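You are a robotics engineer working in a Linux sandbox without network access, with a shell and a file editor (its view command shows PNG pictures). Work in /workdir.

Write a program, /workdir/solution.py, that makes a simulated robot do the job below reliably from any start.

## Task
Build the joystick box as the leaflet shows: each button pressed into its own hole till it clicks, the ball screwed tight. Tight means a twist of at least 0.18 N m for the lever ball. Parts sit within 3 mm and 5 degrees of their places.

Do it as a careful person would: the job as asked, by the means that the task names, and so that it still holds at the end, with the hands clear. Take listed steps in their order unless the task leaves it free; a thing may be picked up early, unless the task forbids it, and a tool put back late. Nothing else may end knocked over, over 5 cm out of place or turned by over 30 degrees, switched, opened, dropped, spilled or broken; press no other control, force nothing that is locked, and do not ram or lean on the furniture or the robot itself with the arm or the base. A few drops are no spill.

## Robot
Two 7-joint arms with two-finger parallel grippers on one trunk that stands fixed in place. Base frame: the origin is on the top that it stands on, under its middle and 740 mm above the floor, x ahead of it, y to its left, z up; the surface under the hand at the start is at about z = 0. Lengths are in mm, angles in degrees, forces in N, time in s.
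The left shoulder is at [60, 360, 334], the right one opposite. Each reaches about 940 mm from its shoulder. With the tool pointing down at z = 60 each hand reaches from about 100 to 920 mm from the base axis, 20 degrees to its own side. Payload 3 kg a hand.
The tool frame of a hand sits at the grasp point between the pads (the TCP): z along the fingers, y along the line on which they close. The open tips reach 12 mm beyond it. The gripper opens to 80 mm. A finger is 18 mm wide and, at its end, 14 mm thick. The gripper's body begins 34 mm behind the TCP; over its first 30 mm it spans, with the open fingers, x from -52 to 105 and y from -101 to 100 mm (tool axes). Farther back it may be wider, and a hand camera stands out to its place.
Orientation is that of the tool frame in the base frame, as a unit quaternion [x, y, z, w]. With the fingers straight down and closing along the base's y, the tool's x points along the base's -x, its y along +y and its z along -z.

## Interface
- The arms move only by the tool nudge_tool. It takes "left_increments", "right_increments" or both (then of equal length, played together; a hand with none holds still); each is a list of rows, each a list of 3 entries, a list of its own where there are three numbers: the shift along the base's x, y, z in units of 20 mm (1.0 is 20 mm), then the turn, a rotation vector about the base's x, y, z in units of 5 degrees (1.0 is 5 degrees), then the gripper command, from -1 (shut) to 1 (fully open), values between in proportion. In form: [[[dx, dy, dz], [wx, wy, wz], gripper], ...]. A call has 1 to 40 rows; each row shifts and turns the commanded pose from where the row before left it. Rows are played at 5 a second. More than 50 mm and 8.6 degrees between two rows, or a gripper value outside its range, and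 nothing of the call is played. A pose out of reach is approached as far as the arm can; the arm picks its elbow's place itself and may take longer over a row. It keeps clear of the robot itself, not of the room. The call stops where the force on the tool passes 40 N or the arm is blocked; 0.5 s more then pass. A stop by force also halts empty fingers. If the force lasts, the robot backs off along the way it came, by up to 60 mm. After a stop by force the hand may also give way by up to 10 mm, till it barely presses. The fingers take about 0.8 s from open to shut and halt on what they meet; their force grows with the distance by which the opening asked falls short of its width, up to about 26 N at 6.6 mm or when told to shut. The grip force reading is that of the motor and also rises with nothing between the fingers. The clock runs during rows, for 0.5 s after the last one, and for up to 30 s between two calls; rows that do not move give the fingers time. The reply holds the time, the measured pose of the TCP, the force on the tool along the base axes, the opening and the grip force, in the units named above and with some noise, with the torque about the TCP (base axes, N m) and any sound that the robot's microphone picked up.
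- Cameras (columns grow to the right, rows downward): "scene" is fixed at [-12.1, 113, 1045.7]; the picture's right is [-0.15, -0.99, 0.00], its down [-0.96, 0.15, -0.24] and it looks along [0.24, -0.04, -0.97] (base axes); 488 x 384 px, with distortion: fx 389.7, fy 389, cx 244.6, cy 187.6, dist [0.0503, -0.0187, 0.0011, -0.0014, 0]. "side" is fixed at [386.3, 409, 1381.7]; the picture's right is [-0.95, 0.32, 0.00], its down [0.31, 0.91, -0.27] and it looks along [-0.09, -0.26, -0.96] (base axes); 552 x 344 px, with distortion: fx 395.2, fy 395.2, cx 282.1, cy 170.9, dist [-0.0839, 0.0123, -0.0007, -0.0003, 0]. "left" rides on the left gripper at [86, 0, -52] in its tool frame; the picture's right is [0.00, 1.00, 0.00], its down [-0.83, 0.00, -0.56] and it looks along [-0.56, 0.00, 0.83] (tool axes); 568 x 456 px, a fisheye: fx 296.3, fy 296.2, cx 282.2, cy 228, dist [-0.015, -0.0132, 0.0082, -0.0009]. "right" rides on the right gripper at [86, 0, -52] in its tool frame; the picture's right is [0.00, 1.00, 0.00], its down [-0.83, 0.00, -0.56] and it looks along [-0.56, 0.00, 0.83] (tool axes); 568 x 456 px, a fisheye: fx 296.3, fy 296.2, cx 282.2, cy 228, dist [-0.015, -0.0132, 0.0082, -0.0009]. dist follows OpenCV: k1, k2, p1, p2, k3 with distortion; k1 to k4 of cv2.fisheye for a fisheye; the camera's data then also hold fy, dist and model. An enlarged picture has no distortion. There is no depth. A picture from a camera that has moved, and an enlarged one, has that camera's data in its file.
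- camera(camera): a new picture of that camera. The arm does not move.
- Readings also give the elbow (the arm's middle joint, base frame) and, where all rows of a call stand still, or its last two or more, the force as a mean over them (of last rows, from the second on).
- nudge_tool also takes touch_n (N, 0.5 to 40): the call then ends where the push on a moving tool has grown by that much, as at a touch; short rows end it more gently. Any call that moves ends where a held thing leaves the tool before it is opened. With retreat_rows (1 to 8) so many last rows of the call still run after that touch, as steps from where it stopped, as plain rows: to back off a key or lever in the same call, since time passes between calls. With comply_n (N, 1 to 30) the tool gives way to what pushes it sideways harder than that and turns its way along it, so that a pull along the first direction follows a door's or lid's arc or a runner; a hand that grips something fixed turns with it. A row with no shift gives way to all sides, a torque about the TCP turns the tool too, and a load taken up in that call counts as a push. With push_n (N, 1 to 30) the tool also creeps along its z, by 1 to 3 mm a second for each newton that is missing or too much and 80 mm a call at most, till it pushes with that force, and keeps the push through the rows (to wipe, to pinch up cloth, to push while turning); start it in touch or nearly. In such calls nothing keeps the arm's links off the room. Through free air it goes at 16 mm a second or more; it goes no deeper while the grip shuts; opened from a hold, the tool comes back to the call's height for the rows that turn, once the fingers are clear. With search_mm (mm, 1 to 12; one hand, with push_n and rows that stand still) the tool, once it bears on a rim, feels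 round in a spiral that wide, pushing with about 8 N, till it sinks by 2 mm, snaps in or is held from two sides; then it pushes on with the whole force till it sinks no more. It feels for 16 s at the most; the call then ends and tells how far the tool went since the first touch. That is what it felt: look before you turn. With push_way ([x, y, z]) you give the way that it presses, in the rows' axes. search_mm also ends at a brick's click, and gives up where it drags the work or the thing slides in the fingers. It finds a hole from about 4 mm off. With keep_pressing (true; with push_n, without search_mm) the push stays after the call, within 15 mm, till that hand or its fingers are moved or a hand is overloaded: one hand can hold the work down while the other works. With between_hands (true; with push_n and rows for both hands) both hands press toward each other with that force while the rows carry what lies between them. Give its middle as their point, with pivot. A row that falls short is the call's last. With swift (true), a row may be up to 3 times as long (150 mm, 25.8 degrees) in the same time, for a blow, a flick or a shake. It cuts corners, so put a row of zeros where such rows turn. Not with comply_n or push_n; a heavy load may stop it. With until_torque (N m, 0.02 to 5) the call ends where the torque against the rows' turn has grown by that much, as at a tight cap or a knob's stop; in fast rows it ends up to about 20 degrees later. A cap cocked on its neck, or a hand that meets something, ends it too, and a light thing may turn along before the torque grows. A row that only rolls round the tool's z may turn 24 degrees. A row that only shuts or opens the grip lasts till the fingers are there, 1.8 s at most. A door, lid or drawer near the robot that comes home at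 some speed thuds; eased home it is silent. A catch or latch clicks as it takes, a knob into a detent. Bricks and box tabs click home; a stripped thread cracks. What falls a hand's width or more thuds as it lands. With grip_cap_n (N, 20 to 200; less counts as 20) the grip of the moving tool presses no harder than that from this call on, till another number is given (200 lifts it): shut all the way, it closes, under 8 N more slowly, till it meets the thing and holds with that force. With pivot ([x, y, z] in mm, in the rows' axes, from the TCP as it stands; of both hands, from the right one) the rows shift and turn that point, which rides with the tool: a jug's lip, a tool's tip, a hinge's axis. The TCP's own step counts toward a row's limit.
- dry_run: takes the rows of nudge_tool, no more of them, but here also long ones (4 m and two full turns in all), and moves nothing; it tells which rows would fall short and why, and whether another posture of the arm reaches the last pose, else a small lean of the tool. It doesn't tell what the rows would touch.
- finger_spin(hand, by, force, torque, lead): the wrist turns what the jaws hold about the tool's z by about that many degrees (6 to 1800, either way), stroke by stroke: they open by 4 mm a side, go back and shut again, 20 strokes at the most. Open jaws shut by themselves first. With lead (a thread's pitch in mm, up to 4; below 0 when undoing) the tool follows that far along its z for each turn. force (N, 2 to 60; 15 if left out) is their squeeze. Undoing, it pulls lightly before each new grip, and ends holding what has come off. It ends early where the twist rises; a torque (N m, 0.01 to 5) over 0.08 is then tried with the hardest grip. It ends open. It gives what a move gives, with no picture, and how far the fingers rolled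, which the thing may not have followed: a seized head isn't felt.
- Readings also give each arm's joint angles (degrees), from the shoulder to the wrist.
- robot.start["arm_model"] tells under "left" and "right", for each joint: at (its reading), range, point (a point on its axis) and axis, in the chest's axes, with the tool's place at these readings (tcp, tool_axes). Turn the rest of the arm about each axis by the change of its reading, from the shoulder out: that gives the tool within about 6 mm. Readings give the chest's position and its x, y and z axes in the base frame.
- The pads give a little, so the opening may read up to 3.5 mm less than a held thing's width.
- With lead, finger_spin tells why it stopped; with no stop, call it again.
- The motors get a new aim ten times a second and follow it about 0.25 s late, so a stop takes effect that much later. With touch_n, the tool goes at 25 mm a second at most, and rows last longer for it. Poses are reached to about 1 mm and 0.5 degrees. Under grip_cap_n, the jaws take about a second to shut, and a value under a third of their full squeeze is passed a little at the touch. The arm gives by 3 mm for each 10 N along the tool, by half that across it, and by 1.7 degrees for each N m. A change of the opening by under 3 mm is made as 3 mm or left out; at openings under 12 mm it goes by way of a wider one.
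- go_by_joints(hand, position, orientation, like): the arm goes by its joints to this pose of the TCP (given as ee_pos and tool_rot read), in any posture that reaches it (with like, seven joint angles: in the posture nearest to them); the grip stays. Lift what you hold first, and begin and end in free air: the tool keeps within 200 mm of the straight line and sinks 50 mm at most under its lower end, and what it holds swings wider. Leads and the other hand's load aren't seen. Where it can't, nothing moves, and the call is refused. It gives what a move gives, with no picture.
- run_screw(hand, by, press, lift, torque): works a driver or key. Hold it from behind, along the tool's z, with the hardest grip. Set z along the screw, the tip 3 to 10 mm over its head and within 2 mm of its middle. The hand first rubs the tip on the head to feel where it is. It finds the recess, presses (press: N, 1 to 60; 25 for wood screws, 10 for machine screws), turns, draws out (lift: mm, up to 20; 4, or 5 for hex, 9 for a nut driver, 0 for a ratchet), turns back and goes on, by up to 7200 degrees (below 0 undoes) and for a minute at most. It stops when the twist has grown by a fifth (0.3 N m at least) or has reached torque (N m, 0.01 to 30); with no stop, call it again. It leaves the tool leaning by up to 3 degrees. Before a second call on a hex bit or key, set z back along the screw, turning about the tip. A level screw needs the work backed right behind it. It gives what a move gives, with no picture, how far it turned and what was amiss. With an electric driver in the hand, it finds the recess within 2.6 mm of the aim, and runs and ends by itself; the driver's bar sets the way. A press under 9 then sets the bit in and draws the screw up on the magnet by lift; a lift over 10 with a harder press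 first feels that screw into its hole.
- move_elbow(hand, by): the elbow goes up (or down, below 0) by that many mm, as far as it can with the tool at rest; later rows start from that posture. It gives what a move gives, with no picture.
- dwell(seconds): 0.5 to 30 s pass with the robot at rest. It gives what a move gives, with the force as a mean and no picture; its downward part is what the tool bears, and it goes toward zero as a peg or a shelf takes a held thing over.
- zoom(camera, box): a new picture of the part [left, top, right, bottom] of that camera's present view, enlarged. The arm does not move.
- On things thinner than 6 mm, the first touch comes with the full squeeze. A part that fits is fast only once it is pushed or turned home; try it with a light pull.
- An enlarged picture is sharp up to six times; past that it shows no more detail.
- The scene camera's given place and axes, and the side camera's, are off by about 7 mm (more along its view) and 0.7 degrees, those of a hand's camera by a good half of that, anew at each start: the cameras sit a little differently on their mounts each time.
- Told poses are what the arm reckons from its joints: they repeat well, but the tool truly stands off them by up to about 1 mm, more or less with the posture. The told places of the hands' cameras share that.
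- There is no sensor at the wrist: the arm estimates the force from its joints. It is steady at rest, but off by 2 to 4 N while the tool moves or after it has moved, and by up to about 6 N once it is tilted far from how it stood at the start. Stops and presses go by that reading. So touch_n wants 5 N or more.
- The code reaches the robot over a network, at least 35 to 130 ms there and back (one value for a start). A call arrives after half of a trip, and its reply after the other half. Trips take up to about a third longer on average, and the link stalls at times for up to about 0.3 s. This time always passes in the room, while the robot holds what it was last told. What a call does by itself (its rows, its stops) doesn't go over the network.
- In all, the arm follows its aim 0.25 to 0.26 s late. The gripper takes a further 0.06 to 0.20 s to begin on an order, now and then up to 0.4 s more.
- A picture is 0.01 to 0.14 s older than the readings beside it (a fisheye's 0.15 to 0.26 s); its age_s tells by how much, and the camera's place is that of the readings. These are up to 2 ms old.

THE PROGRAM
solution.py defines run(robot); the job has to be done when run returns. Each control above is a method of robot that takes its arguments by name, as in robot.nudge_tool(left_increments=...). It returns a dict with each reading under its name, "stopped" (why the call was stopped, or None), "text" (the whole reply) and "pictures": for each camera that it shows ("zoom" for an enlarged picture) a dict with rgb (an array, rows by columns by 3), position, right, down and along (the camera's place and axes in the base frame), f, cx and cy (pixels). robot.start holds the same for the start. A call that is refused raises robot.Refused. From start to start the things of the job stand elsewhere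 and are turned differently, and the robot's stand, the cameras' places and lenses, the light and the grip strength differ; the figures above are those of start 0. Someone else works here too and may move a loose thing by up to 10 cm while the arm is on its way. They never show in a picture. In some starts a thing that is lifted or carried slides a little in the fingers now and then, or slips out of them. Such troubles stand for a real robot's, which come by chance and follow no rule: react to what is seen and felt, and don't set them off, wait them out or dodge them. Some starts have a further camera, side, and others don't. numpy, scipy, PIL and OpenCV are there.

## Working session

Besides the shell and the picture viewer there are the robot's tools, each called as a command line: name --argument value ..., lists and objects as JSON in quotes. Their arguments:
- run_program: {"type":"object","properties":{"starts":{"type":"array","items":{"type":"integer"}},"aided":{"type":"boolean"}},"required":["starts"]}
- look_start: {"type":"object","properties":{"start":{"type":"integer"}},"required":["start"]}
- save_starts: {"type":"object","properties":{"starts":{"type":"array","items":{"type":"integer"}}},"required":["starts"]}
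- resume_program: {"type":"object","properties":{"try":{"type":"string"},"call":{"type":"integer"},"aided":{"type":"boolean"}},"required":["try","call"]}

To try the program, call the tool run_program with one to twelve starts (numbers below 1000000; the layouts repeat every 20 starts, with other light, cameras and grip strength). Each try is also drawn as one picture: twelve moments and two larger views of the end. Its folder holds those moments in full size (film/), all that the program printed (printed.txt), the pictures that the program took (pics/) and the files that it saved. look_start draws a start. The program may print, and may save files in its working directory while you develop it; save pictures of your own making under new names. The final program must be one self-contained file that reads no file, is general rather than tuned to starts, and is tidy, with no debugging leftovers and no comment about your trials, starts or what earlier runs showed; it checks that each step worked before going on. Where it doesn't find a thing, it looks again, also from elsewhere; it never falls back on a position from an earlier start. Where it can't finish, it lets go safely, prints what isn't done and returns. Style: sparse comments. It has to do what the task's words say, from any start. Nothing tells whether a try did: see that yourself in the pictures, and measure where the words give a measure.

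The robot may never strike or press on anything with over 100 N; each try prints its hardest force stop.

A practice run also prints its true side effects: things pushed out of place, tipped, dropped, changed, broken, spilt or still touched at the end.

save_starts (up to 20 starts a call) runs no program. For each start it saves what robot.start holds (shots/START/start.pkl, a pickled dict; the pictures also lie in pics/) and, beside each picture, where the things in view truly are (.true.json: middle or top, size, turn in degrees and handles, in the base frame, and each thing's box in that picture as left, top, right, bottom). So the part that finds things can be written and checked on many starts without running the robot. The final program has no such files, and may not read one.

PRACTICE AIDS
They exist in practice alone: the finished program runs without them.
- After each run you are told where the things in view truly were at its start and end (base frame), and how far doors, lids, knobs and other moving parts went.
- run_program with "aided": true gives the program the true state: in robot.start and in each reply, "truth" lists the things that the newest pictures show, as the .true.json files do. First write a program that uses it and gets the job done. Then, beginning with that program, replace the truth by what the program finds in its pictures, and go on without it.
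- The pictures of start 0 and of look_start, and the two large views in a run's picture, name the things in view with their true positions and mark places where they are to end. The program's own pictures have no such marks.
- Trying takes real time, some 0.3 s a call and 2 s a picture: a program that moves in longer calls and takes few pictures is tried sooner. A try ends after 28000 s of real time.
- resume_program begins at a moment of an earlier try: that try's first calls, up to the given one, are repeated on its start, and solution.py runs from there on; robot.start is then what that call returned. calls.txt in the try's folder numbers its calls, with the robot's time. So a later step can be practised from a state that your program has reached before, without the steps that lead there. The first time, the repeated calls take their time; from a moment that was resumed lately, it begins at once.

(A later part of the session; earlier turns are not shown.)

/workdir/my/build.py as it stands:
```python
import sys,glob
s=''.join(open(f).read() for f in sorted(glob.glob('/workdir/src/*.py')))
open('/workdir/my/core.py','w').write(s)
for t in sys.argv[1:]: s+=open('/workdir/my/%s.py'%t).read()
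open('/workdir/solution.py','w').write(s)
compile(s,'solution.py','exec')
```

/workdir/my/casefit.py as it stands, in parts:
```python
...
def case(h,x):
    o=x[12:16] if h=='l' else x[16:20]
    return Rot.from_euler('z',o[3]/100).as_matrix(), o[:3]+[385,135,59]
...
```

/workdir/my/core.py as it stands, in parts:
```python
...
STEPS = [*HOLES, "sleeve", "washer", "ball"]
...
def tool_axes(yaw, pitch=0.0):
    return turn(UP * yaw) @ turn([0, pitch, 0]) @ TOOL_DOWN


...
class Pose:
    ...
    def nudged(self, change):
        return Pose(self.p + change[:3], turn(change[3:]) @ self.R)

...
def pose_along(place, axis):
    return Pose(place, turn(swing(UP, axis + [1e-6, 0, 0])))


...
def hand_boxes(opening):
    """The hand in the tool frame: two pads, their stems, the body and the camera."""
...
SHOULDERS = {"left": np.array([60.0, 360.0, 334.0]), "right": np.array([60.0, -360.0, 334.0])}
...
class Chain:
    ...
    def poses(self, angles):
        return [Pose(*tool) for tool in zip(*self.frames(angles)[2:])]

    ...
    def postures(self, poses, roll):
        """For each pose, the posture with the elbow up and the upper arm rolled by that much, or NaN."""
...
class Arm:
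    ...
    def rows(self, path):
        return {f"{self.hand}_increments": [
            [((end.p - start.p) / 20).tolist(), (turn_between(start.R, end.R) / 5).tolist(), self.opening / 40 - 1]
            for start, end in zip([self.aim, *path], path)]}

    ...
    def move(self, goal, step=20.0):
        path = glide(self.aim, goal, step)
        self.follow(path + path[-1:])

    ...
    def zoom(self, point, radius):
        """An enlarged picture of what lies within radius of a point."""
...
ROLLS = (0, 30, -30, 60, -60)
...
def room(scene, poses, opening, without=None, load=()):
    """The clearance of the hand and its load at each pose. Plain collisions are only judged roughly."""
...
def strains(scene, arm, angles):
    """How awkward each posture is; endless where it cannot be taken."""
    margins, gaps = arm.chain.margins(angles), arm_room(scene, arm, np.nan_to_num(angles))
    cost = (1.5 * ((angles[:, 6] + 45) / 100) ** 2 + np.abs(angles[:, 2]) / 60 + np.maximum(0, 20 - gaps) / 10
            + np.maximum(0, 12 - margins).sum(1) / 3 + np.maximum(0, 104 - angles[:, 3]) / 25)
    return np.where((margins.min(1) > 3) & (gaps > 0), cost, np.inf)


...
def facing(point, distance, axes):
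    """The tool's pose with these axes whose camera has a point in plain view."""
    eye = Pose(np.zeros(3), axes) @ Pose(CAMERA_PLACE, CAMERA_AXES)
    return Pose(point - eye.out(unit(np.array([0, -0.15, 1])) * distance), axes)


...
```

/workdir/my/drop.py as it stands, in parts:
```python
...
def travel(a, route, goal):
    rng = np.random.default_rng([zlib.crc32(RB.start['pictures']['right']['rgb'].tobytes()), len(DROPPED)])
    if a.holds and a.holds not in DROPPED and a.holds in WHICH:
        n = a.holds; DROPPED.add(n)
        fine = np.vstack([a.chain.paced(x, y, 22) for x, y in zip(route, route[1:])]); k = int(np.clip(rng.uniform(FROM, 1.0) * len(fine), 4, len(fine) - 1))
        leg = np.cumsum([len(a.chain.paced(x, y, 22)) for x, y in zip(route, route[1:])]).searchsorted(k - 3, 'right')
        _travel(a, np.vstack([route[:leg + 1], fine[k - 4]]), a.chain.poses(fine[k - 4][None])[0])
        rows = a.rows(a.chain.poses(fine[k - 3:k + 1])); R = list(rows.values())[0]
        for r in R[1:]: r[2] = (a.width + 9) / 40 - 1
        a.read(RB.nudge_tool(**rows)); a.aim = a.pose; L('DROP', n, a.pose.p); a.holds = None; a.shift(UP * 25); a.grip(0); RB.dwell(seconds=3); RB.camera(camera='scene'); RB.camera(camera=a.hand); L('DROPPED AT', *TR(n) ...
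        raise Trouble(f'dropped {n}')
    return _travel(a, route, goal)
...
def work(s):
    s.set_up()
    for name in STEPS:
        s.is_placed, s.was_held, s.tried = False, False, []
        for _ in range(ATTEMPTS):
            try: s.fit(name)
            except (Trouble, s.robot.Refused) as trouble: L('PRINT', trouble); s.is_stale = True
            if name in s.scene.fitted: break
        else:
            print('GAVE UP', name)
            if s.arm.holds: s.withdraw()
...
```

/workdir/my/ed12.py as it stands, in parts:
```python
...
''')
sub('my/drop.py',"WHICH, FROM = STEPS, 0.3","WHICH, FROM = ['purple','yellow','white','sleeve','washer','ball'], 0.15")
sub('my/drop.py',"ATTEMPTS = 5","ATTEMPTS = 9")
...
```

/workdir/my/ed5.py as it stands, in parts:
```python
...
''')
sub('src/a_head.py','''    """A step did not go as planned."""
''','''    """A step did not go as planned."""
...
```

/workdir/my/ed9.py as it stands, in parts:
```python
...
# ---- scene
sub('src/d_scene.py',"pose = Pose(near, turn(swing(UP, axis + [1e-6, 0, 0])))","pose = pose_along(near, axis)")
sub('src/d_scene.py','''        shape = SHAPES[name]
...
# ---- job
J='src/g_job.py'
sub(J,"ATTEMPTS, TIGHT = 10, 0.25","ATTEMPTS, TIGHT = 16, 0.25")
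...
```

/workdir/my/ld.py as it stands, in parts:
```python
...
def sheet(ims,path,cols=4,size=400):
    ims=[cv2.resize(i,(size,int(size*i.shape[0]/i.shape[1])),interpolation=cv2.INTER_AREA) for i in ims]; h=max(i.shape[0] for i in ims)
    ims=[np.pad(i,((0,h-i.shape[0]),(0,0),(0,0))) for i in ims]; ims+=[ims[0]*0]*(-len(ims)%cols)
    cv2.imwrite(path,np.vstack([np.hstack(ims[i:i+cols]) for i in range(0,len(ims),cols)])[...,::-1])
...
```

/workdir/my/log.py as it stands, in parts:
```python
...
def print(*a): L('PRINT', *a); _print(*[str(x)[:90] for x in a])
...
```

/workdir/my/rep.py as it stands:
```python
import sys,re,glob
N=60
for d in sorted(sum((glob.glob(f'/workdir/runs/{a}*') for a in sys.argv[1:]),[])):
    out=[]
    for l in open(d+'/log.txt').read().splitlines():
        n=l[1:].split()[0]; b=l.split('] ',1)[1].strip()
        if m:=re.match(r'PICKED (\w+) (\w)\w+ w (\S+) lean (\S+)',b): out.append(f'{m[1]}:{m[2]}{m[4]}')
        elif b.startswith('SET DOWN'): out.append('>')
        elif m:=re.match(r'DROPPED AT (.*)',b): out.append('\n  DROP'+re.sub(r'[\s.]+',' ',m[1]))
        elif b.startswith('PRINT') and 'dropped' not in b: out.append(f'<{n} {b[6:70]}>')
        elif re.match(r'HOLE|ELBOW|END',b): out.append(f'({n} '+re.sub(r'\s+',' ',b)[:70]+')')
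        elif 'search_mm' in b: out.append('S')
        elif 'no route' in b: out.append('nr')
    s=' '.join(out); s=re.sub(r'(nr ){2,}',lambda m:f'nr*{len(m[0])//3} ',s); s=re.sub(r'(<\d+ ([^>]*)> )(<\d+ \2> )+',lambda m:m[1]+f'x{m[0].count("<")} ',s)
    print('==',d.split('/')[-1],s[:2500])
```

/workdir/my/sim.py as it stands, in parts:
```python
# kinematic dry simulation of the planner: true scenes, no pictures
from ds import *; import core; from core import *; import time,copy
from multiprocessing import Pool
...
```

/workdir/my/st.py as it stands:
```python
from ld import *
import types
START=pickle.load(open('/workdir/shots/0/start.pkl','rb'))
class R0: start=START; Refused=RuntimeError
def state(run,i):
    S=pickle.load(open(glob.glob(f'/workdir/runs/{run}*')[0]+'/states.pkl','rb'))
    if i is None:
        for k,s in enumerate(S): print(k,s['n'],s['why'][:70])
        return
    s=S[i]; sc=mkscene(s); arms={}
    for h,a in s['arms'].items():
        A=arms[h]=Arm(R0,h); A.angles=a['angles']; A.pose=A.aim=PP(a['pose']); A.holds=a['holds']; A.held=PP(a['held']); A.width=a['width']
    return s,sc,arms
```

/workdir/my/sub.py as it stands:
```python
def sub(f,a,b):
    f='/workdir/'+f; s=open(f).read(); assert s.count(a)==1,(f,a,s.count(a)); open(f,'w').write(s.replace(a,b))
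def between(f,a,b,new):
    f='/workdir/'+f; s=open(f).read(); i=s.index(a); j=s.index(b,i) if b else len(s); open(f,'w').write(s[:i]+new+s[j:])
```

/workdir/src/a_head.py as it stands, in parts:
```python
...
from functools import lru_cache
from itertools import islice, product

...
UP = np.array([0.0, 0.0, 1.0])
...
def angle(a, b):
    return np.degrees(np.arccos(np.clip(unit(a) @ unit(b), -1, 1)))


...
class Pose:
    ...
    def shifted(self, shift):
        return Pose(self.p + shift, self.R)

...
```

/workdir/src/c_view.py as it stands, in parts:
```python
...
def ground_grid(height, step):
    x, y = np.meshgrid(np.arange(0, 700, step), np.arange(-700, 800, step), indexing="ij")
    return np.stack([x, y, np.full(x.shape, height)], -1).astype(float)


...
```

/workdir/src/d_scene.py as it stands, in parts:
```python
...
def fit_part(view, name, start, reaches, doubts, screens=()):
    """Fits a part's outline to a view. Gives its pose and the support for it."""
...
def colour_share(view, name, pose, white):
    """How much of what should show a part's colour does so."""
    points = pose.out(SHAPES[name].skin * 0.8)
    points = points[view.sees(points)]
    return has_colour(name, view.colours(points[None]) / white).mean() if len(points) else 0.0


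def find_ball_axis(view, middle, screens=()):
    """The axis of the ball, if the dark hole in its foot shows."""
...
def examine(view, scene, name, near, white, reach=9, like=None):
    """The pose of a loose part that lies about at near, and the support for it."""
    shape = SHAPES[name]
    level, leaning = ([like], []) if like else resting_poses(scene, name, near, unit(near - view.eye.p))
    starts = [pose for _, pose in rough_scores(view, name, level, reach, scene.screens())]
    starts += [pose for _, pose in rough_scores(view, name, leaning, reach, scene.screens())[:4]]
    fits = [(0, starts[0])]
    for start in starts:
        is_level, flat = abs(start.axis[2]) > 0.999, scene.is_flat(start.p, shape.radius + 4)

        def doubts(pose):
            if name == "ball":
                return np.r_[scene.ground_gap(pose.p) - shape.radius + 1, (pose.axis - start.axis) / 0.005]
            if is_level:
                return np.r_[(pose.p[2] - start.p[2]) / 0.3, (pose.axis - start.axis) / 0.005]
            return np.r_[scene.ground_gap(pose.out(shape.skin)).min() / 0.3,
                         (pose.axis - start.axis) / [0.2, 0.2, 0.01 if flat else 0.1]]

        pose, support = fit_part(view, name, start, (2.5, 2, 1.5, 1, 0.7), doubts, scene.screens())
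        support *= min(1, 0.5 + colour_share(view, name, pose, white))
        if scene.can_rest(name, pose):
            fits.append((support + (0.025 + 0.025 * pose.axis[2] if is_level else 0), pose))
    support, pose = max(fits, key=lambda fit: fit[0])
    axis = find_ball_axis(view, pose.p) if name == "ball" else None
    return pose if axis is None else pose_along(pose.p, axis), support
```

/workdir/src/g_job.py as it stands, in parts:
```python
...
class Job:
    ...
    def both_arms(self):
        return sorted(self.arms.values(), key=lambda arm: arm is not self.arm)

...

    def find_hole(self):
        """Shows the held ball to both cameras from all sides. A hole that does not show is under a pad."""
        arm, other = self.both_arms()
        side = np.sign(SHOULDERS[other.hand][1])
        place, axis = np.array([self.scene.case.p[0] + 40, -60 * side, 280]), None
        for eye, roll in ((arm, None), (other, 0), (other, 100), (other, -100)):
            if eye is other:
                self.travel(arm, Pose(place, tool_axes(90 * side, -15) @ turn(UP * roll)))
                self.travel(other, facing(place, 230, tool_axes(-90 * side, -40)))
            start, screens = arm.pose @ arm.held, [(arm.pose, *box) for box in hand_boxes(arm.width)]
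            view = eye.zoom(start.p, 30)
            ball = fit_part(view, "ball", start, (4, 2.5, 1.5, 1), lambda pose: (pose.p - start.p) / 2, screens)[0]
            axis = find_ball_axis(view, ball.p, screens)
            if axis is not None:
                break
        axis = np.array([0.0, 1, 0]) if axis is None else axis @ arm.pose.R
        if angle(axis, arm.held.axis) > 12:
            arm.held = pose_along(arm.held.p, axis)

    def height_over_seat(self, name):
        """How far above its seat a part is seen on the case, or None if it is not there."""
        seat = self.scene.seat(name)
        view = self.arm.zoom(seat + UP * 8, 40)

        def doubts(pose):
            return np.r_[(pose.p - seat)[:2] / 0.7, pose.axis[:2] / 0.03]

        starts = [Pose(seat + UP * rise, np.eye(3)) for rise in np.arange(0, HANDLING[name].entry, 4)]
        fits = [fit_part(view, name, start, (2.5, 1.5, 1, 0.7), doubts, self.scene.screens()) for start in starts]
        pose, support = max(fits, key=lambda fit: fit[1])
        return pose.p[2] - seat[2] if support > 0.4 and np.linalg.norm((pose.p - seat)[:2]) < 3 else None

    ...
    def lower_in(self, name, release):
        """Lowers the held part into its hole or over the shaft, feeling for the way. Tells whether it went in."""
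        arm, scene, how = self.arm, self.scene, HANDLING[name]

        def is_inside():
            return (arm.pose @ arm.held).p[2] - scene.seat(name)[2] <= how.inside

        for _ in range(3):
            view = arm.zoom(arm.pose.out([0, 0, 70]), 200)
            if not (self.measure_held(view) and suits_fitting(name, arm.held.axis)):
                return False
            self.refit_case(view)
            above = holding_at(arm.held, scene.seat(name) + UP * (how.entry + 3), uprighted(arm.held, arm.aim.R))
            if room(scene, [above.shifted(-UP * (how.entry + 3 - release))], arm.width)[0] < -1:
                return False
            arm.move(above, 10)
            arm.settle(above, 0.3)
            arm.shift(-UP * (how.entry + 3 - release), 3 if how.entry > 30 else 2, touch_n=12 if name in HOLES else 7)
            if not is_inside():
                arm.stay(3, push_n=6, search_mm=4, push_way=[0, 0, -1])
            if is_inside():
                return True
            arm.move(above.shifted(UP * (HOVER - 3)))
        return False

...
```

```bash
cd /workdir && grep -B6 -A12 "was not gripped" runs/029_start406/log.txt | grep -v "examine [a-qs-z]" | cut -c1-200 | head -24; echo; grep -B5 -A1 "was not gripped" runs/026_start222/log.txt | cut -c1-200; echo;  awk '/DROPPED AT/{f=1} /GAVE UP/{f=0} f' runs/029_start403/log.txt | grep -v "examine [a-oq-z]" | cut -c1-200 | head -40
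```

```text
[265 258]      nudge_tool {'touch_n': 30} [444.0, -10.6, 82.1] F [-2.7, -5.4, 14.9] w 0.0 None  []
[266 260]      nudge_tool {'touch_n': 30} [444.0, -10.7, 82.0] F [-3.1, -6.1, 17.0] w 0.0 None  []
[267 262]      nudge_tool {'touch_n': 30} [443.9, -11.0, 81.2] F [-4.5, -6.8, 20.0] w 0.0 snap  []
[300 292]   examine red like [ 248.3 -398.8   24.1] tilt 0 sup 0.83 err [0.3 0.2 0.1] 0
[302 296]      nudge_tool {'touch_n': 10} [248.6, -398.2, 36.9] F [0.7, -1.3, 2.2] w 46.0 None  []
[302 296]     settled [-0.2 -0.1 -0.1] aim [0. 0. 0.] rot [ 0.1 -0.1  0.2]
[305 301] PRINT the red part was not gripped
[324 317]   examine red  [423.7 331.7  24.1] tilt 0 sup 0.63 err [118.7 679.7   0.1] 0
[331 317]   examine red  [ 304.5 -348.4   24.1] tilt 0 sup 0.78 err [-0.5 -0.4  0.1] 0

[270 307]   examine washer  [ 226.5 -123.9   16.5] tilt 20 sup 0.46 err [ -98.5 -434.9   -5.5] 0
[270 307] SURVEY missing []
[282 334]   examine red like [ 137.8 -214.5   15. ] tilt 0 sup 0.86 err [-0.2  0.5  0. ] 0
[284 338]      nudge_tool {'touch_n': 10} [138.1, -214.3, 28.1] F [-1.9, -0.4, -0.8] w 45.9 None  []
[284 338]     settled [0.3 0.1 0.1] aim [0. 0. 0.] rot [ 0.2 -0.1 -0.1]
[287 342] PRINT the red part was not gripped
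[291 350]   examine washer  [325.2 311.1  22. ] tilt 0 sup 0.93 err [ 0.2  0.1 -0. ] 0

[181 190] DROPPED AT [539.  68.  16.] 108
[181 190] PRINT dropped purple
[190 198]   examine purple  [395.3 140.2  72.2] tilt 83 sup 0.16 err [-143.7   72.2   56.2] 108
[191 198]   examine purple  [358.5 113.4  72.2] tilt 83 sup 0.13 err [-180.5   45.4   56.2] 108
[192 198]   examine purple  [313.2 111.9  72.4] tilt 82 sup 0.21 err [-225.8   43.9   56.4] 108
[193 198]   examine purple  [435.  213.1  74.1] tilt 0 sup 0.17 err [-104.   145.1   58.1] 108
[200 198]   examine purple  [539.3  67.2  17.2] tilt 107 sup 0.71 err [ 0.3 -0.8  1.2] 108
[204 198] SURVEY missing []
[213 231]   examine purple like [537.8  67.8  17.6] tilt 108 sup 0.79 err [-1.2 -0.2  1.6] 108
[215 235]      nudge_tool {'touch_n': 10} [530.5, 68.0, 31.5] F [1.6, -0.7, 0.3] w 39.9 None  []
[215 235]     settled [-0.2  0.2 -0. ] aim [0. 0. 0.] rot [ 0.1  0.  -0.1]
[216 236]     short right [2.  2.2 8.4] [ 0.3 -0.3  0. ]
[218 240]     short right [-2.3 -2.1 -8.4] [-0.1  0.1  0. ]
[218 240] PRINT the purple part was not gripped
[226 247]   examine purple  [396.6 141.2  72.2] tilt 83 sup 0.16 err [-144.4   69.2   56.2] 101
[227 247]   examine purple  [357.7 109.1  72.2] tilt 83 sup 0.16 err [-183.3   37.1   56.2] 101
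[228 247]   examine purple  [317.  118.7  72.3] tilt 83 sup 0.15 err [-224.    46.7   56.3] 101
[229 247]   examine purple  [435.1 213.3  74.1] tilt 0 sup 0.17 err [-105.9  141.3   58.1] 101
[236 247]   examine purple  [540.4  69.7  19.6] tilt 102 sup 0.75 err [-0.6 -2.3  3.6] 101
[240 247] SURVEY missing []
[252 283]   examine purple like [538.4  71.6  18.4] tilt 99 sup 0.64 err [-2.6 -0.4  2.4] 101
[259 290]   examine purple like [538.   71.7  18.7] tilt 97 sup 0.57 err [-3.  -0.3  2.7] 101
[261 294]      nudge_tool {'touch_n': 10} [530.9, 71.6, 33.0] F [0.3, 0.6, 0.3] w 39.9 None  []
[261 294]     settled [-0.6 -0.1  0. ] aim [0. 0. 0.] rot [ 0.2 -0.2  0.1]
[262 295]     short right [1.8 1.7 6.9] [ 0.2 -0.3  0.1]
[264 299]     short right [-1.6 -1.6 -6.5] [-0.1  0.1  0.1]
[264 299] PRINT the purple part was not gripped
[272 306]   examine purple  [396.7 141.1  72.2] tilt 83 sup 0.15 err [-144.3   65.1   57.2] 96
[273 306]   examine purple  [357.1 113.5  72.2] tilt 83 sup 0.15 err [-183.9   37.5   57.2] 96
[274 306]   examine purple  [317.3 118.6  72.3] tilt 83 sup 0.15 err [-223.7   42.6   57.3] 96
[275 306]   examine purple  [430.1 198.5  72.2] tilt 83 sup 0.15 err [-110.9  122.5   57.2] 96
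[282 306]   examine purple  [539.6  73.1  18.5] tilt 85 sup 0.50 err [-1.4 -2.9  3.5] 96
[286 306] SURVEY missing []
[295 337]   examine purple like [539.5  76.   18.1] tilt 85 sup 0.54 err [-1.5 -0.   3.1] 96
[297 341]      nudge_tool {'touch_n': 10} [532.1, 77.0, 31.1] F [1.2, -0.4, -0.2] w 39.9 None  []
[297 341]     settled [-0.2  0.3 -0.9] aim [0. 0. 0.] rot [-0.1 -0.  -0. ]
[300 346] PICKED purple right w 23.8 lean 85 q [ 41.8  34.1   1.2 106.3  -2.1  39.4  49.9]
[305 372]      nudge_tool {} [533.5, 72.5, 102.4] F [0.4, 0.6, -3.2] w 0.0 None stopped in row 1 (right hand): the held thing left the tool; the commanded pose  []
[305 372] PRINT the purple part slipped out of the fingers
[313 379]   examine purple  [541.9 101.5  22. ] tilt 107 sup 0.55 err [-1.1  1.5  5. ] 111
```

```bash
cd /workdir/my && cat > h2.py <<'E'
from st import *
s,sc,arms=state('029_start415',-1)
sc.loose={}
for hand,oh in (('left','right'),('right','left')):
  for cx in (335,385):
    sc.case.p[0]=cx
    a,o=arms[hand],arms[oh]; side=np.sign(SHOULDERS[oh][1])
    for z in (200,240):
      for yy in (100,):
        place=np.array([cx+20,-yy*side,z])
        def cost(arm,T): 
            q=np.vstack([arm.chain.postures([T],r) for r in ROLLS]); return f'{strains(sc,arm,q).min():.1f}/{room(sc,[T],35)[0]:.0f}'
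        print(hand,cx,z,yy,'hold',[cost(a,Pose(place,tool_axes(90*side,p))) for p in (-60,-75,-90)],'look',[cost(o,facing(place,200,tool_axes(-90*side+y,p))) for y,p in ((0,-45),(0,25),(40,-40),(-40,-40))])
E
python3 h2.py
```

```text
left 335 200 100 hold ['1.9/25', '2.3/11', '2.2/6'] look ['0.5/182', '0.7/148', '0.8/152', '0.9/117']
left 335 240 100 hold ['2.0/64', '2.5/47', '2.6/33'] look ['0.4/219', '0.9/156', '0.7/152', '0.7/117']
left 385 200 100 hold ['1.5/25', '1.8/11', '2.1/6'] look ['0.5/182', '1.0/190', '0.8/102', '0.6/165']
left 385 240 100 hold ['1.3/64', '1.6/47', '1.9/33'] look ['0.4/202', '1.2/196', '0.7/102', '0.5/165']
right 335 200 100 hold ['1.9/135', '2.3/114', '2.2/85'] look ['0.5/158', '0.7/148', '0.8/117', '0.8/152']
right 335 240 100 hold ['2.0/142', '2.6/122', '2.6/109'] look ['0.4/193', '0.9/156', '0.7/117', '0.7/152']
right 385 200 100 hold ['1.5/133', '1.8/114', '2.1/85'] look ['0.5/158', '1.0/189', '0.6/165', '0.8/102']
right 385 240 100 hold ['1.3/151', '1.6/122', '1.9/109'] look ['0.4/193', '1.2/193', '0.5/165', '0.7/102']
```

```bash
cd /workdir/my && python3 - <<'E'
from sub import sub, between
between('src/g_job.py','    def find_hole(self):','    def height_over_seat','''    def hole_seen_by(self, eye):
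        """The axis of the held ball in the tool frame, if its hole shows to this arm's camera."""
        arm = self.arm
        start, screens = arm.pose @ arm.held, [(arm.pose, *box) for box in hand_boxes(arm.width)]
        view = eye.zoom(start.p, 30)
        ball = fit_part(view, "ball", start, (4, 2.5, 1.5, 1), lambda pose: (pose.p - start.p) / 2, screens)[0]
        axis = find_ball_axis(view, ball.p, screens)
        return None if axis is None else axis @ arm.pose.R

    def find_hole(self):
        """Shows the held ball to both cameras. A hole that does not show is taken to be under a pad."""
        arm, other = self.both_arms()
        side = np.sign(SHOULDERS[other.hand][1])
        shown = Pose(np.array([self.scene.case.p[0] + 20, -100 * side, 240]), tool_axes(90 * side, -85))
        axis = self.hole_seen_by(arm)
        if axis is None:
            self.travel(arm, shown)
        for yaw, pitch in ((0, -45), (40, -40), (-40, -40), (0, 25)):
            if axis is None:
                with suppress(Blocked):
                    self.travel(other, facing(shown.p, 230, tool_axes(yaw - 90 * side, pitch)))
                    axis = self.hole_seen_by(other)
        axis = np.array([0.0, 1, 0]) if axis is None else axis
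        if angle(axis, arm.held.axis) > 12:
            arm.held = pose_along(arm.held.p, axis)

''')
sub('src/g_job.py',"release))], arm.width)[0] < -1","release))], how.width + 8)[0] < -1")
sub('src/d_scene.py',"""        support *= min(1, 0.5 + colour_share(view, name, pose, white))
""","""        support *= min(1, 0.5 + colour_share(view, name, pose, white))
        if is_level and name != "ball":
            pose = pose.shifted(UP * (start.p[2] - pose.p[2]))
""")
sub('src/c_view.py',"np.arange(0, 700, step)","np.arange(0, 760, step)")
sub('src/a_head.py',"from itertools import islice, product","from itertools import product")
E
sed -n 1,12p sub.py; grep -n "def find_hole" -B3 -A22 ../src/g_job.py | tail -12; sed -i 's/^from ds import \*; import core;/from itertools import islice\nfrom ds import *; import core;/' sim.py; sed -i "s/^WHICH, FROM = .*/WHICH, FROM = ['ball'], 0.15/" drop.py; python3 build.py log drop
```

```text
def sub(f,a,b):
    f='/workdir/'+f; s=open(f).read(); assert s.count(a)==1,(f,a,s.count(a)); open(f,'w').write(s.replace(a,b))
def between(f,a,b,new):
    f='/workdir/'+f; s=open(f).read(); i=s.index(a); j=s.index(b,i) if b else len(s); open(f,'w').write(s[:i]+new+s[j:])
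211-                    self.travel(other, facing(shown.p, 230, tool_axes(yaw - 90 * side, pitch)))
212-                    axis = self.hole_seen_by(other)
213-        axis = np.array([0.0, 1, 0]) if axis is None else axis
214-        if angle(axis, arm.held.axis) > 12:
215-            arm.held = pose_along(arm.held.p, axis)
216-
217-    def height_over_seat(self, name):
218-        """How far above its seat a part is seen on the case, or None if it is not there."""
219-        seat = self.scene.seat(name)
220-        view = self.arm.zoom(seat + UP * 8, 40)
221-
222-        def doubts(pose):
```

```bash
cd /workdir/my && python3 - <<'E'
from sub import sub
sub('my/drop.py',"    for name in STEPS:\n","    for name in STEPS[FIRST:]:\n")
sub('my/drop.py',"        rows = a.rows(a.chain.poses(fine[k - 3:k + 1])); R","        P = a.chain.poses(fine[k - 3:k + 1])\n        if n == 'ball':\n            tw = np.r_[0, 0, 0, a.aim.R[:, 1] * rng.choice([-35, 35])]; a.move(a.aim.nudged(tw)); P = [p.nudged(tw) for p in P]\n        rows = a.rows(P); R")
open('drop.py','a').write("FIRST = 8\nATTEMPTS = 12\n")
E
python3 build.py log drop
```

```text
(no output)
```

run_program --starts '[502,506,515,511,517,518]' --aided true

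```text
start 502: the program ran to its end; ended at 1105 s after 941 calls; force stops 0; side effects: none; picture: runs/030_start502/film.png
truly, at the start (base frame, mm): shaft sleeve middle [492.0, 142.0, 25.0], turned -13.0 degrees; dust washer middle [325.0, 311.0, 22.0], turned 90.0 degrees; large red arcade button middle [138.0, -215.0, 15.0], turned 88.0 degrees; large yellow arcade button middle [484.0, -222.0, 24.0], turned 144.0 degrees; large green arcade button middle [183.0, 151.0, 15.0], turned -155.0 degrees; large blue arcade button middle [383.0, -243.0, 24.0], turned -16.0 degrees; large white arcade button middle [229.0, -127.0, 24.0], turned 19.0 degrees; large orange arcade button middle [331.0, -392.0, 15.0], turned -38.0 degrees; small teal arcade button middle [349.0, -100.0, 24.0], turned -21.0 degrees; small purple arcade button middle [508.0, -119.0, 24.0], turned -158.0 degrees; lever ball middle [370.0, 455.0, 26.0], turned 135.0 degrees; joystick box leaflet middle [647.0, 78.0, 133.0], turned -90.0 degrees; peg rest middle [325.0, 345.0, 17.0], turned -90.0 degrees; joystick case middle [385.0, 85.0, 55.0], turned -90.0 degrees
truly, at the end (base frame, mm): shaft sleeve middle [372.0, 171.0, 75.0], turned -76.0 degrees; dust washer middle [372.0, 172.0, 60.0], turned 76.0 degrees; large red arcade button middle [138.0, -215.0, 15.0], turned 88.0 degrees; large yellow arcade button middle [484.0, -222.0, 24.0], turned 144.0 degrees; large green arcade button middle [183.0, 151.0, 15.0], turned -155.0 degrees; large blue arcade button middle [383.0, -243.0, 24.0], turned -16.0 degrees; large white arcade button middle [229.0, -127.0, 24.0], turned 19.0 degrees; large orange arcade button middle [331.0, -392.0, 15.0], turned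 -38.0 degrees; small teal arcade button middle [349.0, -100.0, 24.0], turned -21.0 degrees; small purple arcade button middle [508.0, -119.0, 24.0], turned -158.0 degrees; lever ball middle [372.0, 172.0, 107.0], turned -59.0 degrees

start 506: the program ran to its end; ended at 973 s after 798 calls; force stops 0; side effects: none; picture: runs/030_start506/film.png
truly, at the start (base frame, mm): shaft sleeve middle [519.0, 55.0, 25.0], turned 80.0 degrees; dust washer middle [325.0, 211.0, 22.0], turned 90.0 degrees; large red arcade button middle [248.0, -399.0, 24.0], turned 180.0 degrees; large yellow arcade button middle [365.0, -403.0, 24.0], turned -41.0 degrees; large green arcade button middle [155.0, -123.0, 15.0], turned 83.0 degrees; large blue arcade button middle [336.0, -265.0, 24.0], turned -119.0 degrees; large white arcade button middle [108.0, -232.0, 15.0], turned 30.0 degrees; large orange arcade button middle [480.0, -339.0, 24.0], turned 81.0 degrees; small teal arcade button middle [518.0, -269.0, 24.0], turned 78.0 degrees; small purple arcade button middle [512.0, -79.0, 24.0], turned -70.0 degrees; lever ball middle [424.0, 333.0, 26.0], turned -70.0 degrees; joystick box leaflet middle [656.0, -27.0, 133.0], turned -90.0 degrees; joystick case middle [385.0, -15.0, 55.0], turned -90.0 degrees; grey project board middle [375.0, -15.0, 5.0], turned -90.0 degrees
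truly, at the end (base frame, mm): shaft sleeve middle [373.0, 73.0, 75.0], turned 143.0 degrees; dust washer middle [374.0, 73.0, 60.0], turned 94.0 degrees; large red arcade button middle [248.0, -399.0, 24.0], turned 180.0 degrees; large yellow arcade button middle [365.0, -403.0, 24.0], turned -41.0 degrees; large green arcade button middle [155.0, -123.0, 15.0], turned 83.0 degrees; large blue arcade button middle [336.0, -265.0, 24.0], turned -119.0 degrees; large white arcade button middle [108.0, -232.0, 15.0], turned 30.0 degrees; large orange arcade button middle [480.0, -339.0, 24.0], turned 81.0 degrees; small teal arcade button middle [518.0, -269.0, 24.0], turned 78.0 degrees; small purple arcade button middle [512.0, -79.0, 24.0], turned -70.0 degrees; lever ball middle [373.0, 73.0, 107.0], turned 84.0 degrees

start 515: the program ran to its end; ended at 1181 s after 968 calls; force stops 0; side effects: none; picture: runs/030_start515/film.png
truly, at the start (base frame, mm): shaft sleeve middle [541.0, 241.0, 13.0], turned -80.0 degrees; dust washer middle [325.0, 311.0, 22.0], turned 90.0 degrees; large red arcade button middle [233.0, -240.0, 24.0], turned -39.0 degrees; large yellow arcade button middle [507.0, -251.0, 24.0], turned -35.0 degrees; large green arcade button middle [190.0, -89.0, 15.0], turned -117.0 degrees; large blue arcade button middle [400.0, -255.0, 24.0], turned 159.0 degrees; large white arcade button middle [141.0, -188.0, 15.0], turned -3.0 degrees; large orange arcade button middle [293.0, -330.0, 19.0], turned 73.0 degrees; small teal arcade button middle [461.0, -176.0, 24.0], turned 110.0 degrees; small purple arcade button middle [428.0, -106.0, 24.0], turned -97.0 degrees; lever ball middle [274.0, 458.0,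 26.0], turned 116.0 degrees; joystick box leaflet middle [650.0, 85.0, 133.0], turned -90.0 degrees; joystick case middle [385.0, 85.0, 55.0], turned -90.0 degrees; grey project board middle [375.0, 85.0, 5.0], turned -90.0 degrees; peg rest middle [325.0, 345.0, 17.0], turned -90.0 degrees
truly, at the end (base frame, mm): shaft sleeve middle [373.0, 173.0, 75.0], turned -37.0 degrees; dust washer middle [373.0, 173.0, 60.0], turned 79.0 degrees; large red arcade button middle [233.0, -240.0, 24.0], turned -39.0 degrees; large yellow arcade button middle [507.0, -251.0, 24.0], turned -35.0 degrees; large green arcade button middle [190.0, -89.0, 15.0], turned -117.0 degrees; large blue arcade button middle [400.0, -255.0, 24.0], turned 159.0 degrees; large white arcade button middle [141.0, -188.0, 15.0], turned -3.0 degrees; large orange arcade button middle [293.0, -330.0, 19.0], turned 73.0 degrees; small teal arcade button middle [461.0, -176.0, 24.0], turned 110.0 degrees; small purple arcade button middle [428.0, -106.0, 24.0], turned -97.0 degrees; lever ball middle [373.0, 173.0, 107.0], turned 94.0 degrees

start 511: the program ran to its end; ended at 648 s after 503 calls; force stops 0; side effects: none; picture: runs/030_start511/film.png
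truly, at the start (base frame, mm): shaft sleeve middle [515.0, 357.0, 25.0], turned 125.0 degrees; dust washer middle [325.0, 361.0, 22.0], turned 90.0 degrees; large red arcade button middle [210.0, -162.0, 19.0], turned -20.0 degrees; large yellow arcade button middle [383.0, -74.0, 24.0], turned 44.0 degrees; large green arcade button middle [241.0, 110.0, 24.0], turned 155.0 degrees; large blue arcade button middle [402.0, -288.0, 16.0], turned -1.0 degrees; large white arcade button middle [294.0, -140.0, 24.0], turned -121.0 degrees; large orange arcade button middle [466.0, -224.0, 24.0], turned -128.0 degrees; small teal arcade button middle [471.0, -138.0, 24.0], turned -142.0 degrees; small purple arcade button middle [519.0, -82.0, 24.0], turned 90.0 degrees; lever ball middle [384.0, 408.0, 26.0], turned -30.0 degrees; joystick box leaflet middle [650.0, 135.0, 133.0], turned -90.0 degrees; peg rest middle [325.0, 395.0, 17.0], turned -90.0 degrees; joystick case middle [385.0, 135.0, 55.0], turned -90.0 degrees; grey project board middle [375.0, 135.0, 5.0], turned -90.0 degrees
truly, at the end (base frame, mm): shaft sleeve middle [373.0, 223.0, 75.0], turned 125.0 degrees; dust washer middle [373.0, 223.0, 60.0], turned 124.0 degrees; large red arcade button middle [210.0, -162.0, 19.0], turned -20.0 degrees; large yellow arcade button middle [383.0, -74.0, 24.0], turned 44.0 degrees; large green arcade button middle [241.0, 110.0, 24.0], turned 155.0 degrees; large blue arcade button middle [402.0, -288.0, 16.0], turned -1.0 degrees; large white arcade button middle [294.0, -140.0, 24.0], turned -121.0 degrees; large orange arcade button middle [466.0, -224.0, 24.0], turned -128.0 degrees; small teal arcade button middle [471.0, -138.0, 24.0], turned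 -142.0 degrees; small purple arcade button middle [519.0, -82.0, 24.0], turned 90.0 degrees; lever ball middle [372.0, 223.0, 107.0], turned 27.0 degrees

start 517: the program ran to its end; ended at 524 s after 361 calls; force stops 0; side effects: none; picture: runs/030_start517/film.png
truly, at the start (base frame, mm): shaft sleeve middle [470.0, 207.0, 25.0], turned 86.0 degrees; dust washer middle [275.0, 261.0, 22.0], turned 90.0 degrees; large red arcade button middle [110.0, -211.0, 15.0], turned 70.0 degrees; large yellow arcade button middle [384.0, -218.0, 24.0], turned 104.0 degrees; large green arcade button middle [154.0, 14.0, 16.0], turned 108.0 degrees; large blue arcade button middle [411.0, -296.0, 24.0], turned -50.0 degrees; large white arcade button middle [258.0, -300.0, 24.0], turned -36.0 degrees; large orange arcade button middle [264.0, -155.0, 24.0], turned 36.0 degrees; small teal arcade button middle [473.0, -247.0, 24.0], turned -64.0 degrees; small purple arcade button middle [461.0, -180.0, 24.0], turned 38.0 degrees; lever ball middle [353.0, 370.0, 26.0], turned -131.0 degrees; joystick box leaflet middle [602.0, 51.0, 133.0], turned -89.0 degrees; joystick case middle [335.0, 35.0, 55.0], turned -90.0 degrees
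truly, at the end (base frame, mm): shaft sleeve middle [322.0, 123.0, 75.0], turned 57.0 degrees; dust washer middle [322.0, 122.0, 60.0], turned 104.0 degrees; large red arcade button middle [110.0, -211.0, 15.0], turned 70.0 degrees; large yellow arcade button middle [384.0, -218.0, 24.0], turned 104.0 degrees; large green arcade button middle [154.0, 14.0, 16.0], turned 108.0 degrees; large blue arcade button middle [411.0, -296.0, 24.0], turned -50.0 degrees; large white arcade button middle [258.0, -300.0, 24.0], turned -36.0 degrees; large orange arcade button middle [264.0, -155.0, 24.0], turned 36.0 degrees; small teal arcade button middle [473.0, -247.0, 24.0], turned -64.0 degrees; small purple arcade button middle [461.0, -180.0, 24.0], turned 38.0 degrees; lever ball middle [322.0, 123.0, 107.0], turned 178.0 degrees

start 518: the program ran to its end; ended at 69 s after 84 calls; force stops 0; side effects: none; picture: runs/030_start518/film.png
truly, at the start (base frame, mm): shaft sleeve middle [490.0, 352.0, 25.0], turned 161.0 degrees; dust washer middle [325.0, 361.0, 22.0], turned 90.0 degrees; large red arcade button middle [276.0, -169.0, 24.0], turned 33.0 degrees; large yellow arcade button middle [218.0, -289.0, 15.0], turned 135.0 degrees; large green arcade button middle [116.0, 60.0, 15.0], turned 12.0 degrees; large blue arcade button middle [519.0, -154.0, 24.0], turned -102.0 degrees; large white arcade button middle [139.0, -238.0, 15.0], turned -27.0 degrees; large orange arcade button middle [379.0, -198.0, 24.0], turned 7.0 degrees; small teal arcade button middle [337.0, -107.0, 24.0], turned 119.0 degrees; small purple arcade button middle [412.0, -71.0, 24.0], turned -31.0 degrees; lever ball middle [456.0, 426.0, 26.0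], turned -146.0 degrees; joystick box leaflet middle [653.0, 118.0, 133.0], turned -90.0 degrees; peg rest middle [325.0, 395.0, 17.0], turned -90.0 degrees; joystick case middle [385.0, 135.0, 55.0], turned -90.0 degrees; grey project board middle [375.0, 135.0, 5.0], turned -90.0 degrees
truly, at the end (base frame, mm): shaft sleeve middle [490.0, 352.0, 25.0], turned 161.0 degrees; dust washer middle [325.0, 361.0, 22.0], turned 90.0 degrees; large red arcade button middle [276.0, -169.0, 24.0], turned 33.0 degrees; large yellow arcade button middle [218.0, -289.0, 15.0], turned 135.0 degrees; large green arcade button middle [116.0, 60.0, 15.0], turned 12.0 degrees; large blue arcade button middle [519.0, -154.0, 24.0], turned -102.0 degrees; large white arcade button middle [139.0, -238.0, 15.0], turned -27.0 degrees; large orange arcade button middle [379.0, -198.0, 24.0], turned 7.0 degrees; small teal arcade button middle [337.0, -107.0, 24.0], turned 119.0 degrees; small purple arcade button middle [412.0, -71.0, 24.0], turned -31.0 degrees; lever ball middle [456.0, 426.0, 26.0], turned -146.0 degrees
the case, its board and the leaflet were not all found
not done: teal, purple, red, yellow, green, blue, white, orange, sleeve, washer, ball
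```

```bash
cd /workdir; python3 my/rep.py 030 | cut -c1-900; cat runs/030_start518/log.txt | cut -c1-200; ls runs/030_start518/pics | grep png; cd my; python3 - <<'E'
from ld import *
fs=sorted(glob.glob('/workdir/runs/030_start518/pics/*.png'))
sheet([cv2.imread(f)[...,::-1] for f in fs if 'left' in f or 'right' in f][:12],'/tmp/h.png',4,400)
E
```

```text
== 030_start502 sleeve:l5 washer:r5 S ball:l-0 
  DROP[414 310 26 ] 133 ball:l133 (295 HOLE [ 5.4 -5. 6.8] tilt 126 127) > <327 the ball part is no longer where it was seen> ball:l155 (399 HOLE [ 0. 10. 0.] tilt 90 118) > ball:l155 (482 HOLE [ 0. 10. 0.] tilt 90 114) > ball:l160 (567 HOLE [ 0. 10. 0.] tilt 90 113) > ball:l150 (687 HOLE [ 0. 10. 0.] tilt 90 119) > ball:l-127 (741 HOLE [-7.5 2.8 6. ] tilt 158 158) > ball:l80 (843 HOLE [ 9.9 0. -1.7] tilt 165 169) > ball:l0 (894 HOLE [-5.1 1.3 -8.5] tilt 55 57) > ball:l-0 (941 END 3 cpu 138 mem 238)
== 030_start506 sleeve:r0 S washer:r5 S ball:l-0 
  DROP[360 325 26 ] 107 ball:r-0 (314 HOLE [ 0. 10. 0.] tilt 90 86) > <350 the ball part is no longer where it was seen> ball:r0 (424 HOLE [ 0. 10. 0.] tilt 90 122) > ball:r105 (490 HOLE [ 6.2 -6.4 4.6] tilt 131 129) > ball:r60 (555 HOLE [10. -0.9 -0.1] tilt 172 171) > <600 the ball part slipped out of the fingers> ball:r-0 (688 HOLE [ 9.3 -3.5 -0.7] tilt 157 156) > ball:r50 (734 HOLE [ 7.6 0. -6.4] tilt 135 133) > ball:r0 (798 END 3 cpu 128 mem 279)
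== 030_start511 sleeve:l-0 washer:r0 ball:l-0 
  DROP[460 353 26 ] 107 ball:l-0 (286 HOLE [ 0. 10. 0.] tilt 90 110) > <333 the ball part is no longer where it was seen> ball:l-94 (384 HOLE [-7.3 6.8 0.8] tilt 104 107) > ball:l-35 (426 HOLE [-8.9 -0.3 -4.6] tilt 104 107) > ball:l0 (475 ELBOW right [ 22.7 -29.7 -7. 118.9 13.9 61.8 -27. ] gap -1) (480 HOLE [ 0. 0. -10.] tilt 85 83) (503 END 3 cpu 88 mem 234)
== 030_start515 <137 the sleeve part was not gripped> <185 the sleeve part is no longer where it was seen> x7 sleeve:l87 > sleeve:l70 washer:r5 ball:l50 
  DROP[397 535 17 ] 133 ball:l0 (707 HOLE [-0.7 0.5 10. ] tilt 175 133) > ball:l130 (768 HOLE [ 0. 10. 0.] tilt 90 125) > ball:l100 (840 HOLE [9.9 0. 1.7] tilt 175 175) > ball:l50 (881 HOLE [ 8.3 2.2 -5.2] tilt 141 141) > ball:l-0 (924 HOLE [ 3.2 0.1 -9.5] tilt 103 100) > ball:l0 (968 END 3 cpu 278 mem 262)
== 030_start517 sleeve:l-0 washer:r-0 S ball:r-0 
  DROP[390 196 26 ] 58 <256 the ball part slipped out of the fingers> ball:l0 (307 HOLE [ 6.1 -1.8 -7.7] tilt 122 123) > ball:l0 (361 END 3 cpu 58 mem 242)
== 030_start518 <70 the case, its board and the leaflet were not all found> <70 not done: teal, purple, red, yellow, green, blue, white, orange,> (84 END 0 cpu 6 mem 143)
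[70 56] PRINT the case, its board and the leaflet were not all found
[70 56] PRINT not done: teal, purple, red, yellow, green, blue, white, orange, sleeve, washer, ball
[84 68] END 0 cpu 6 mem 143
000_left.png
000_right.png
000_scene.png
016_left.png
017_right.png
029_left.png
030_right.png
047_left.png
048_right.png
070_left.png
071_right.png
078_left.png
079_right.png
```

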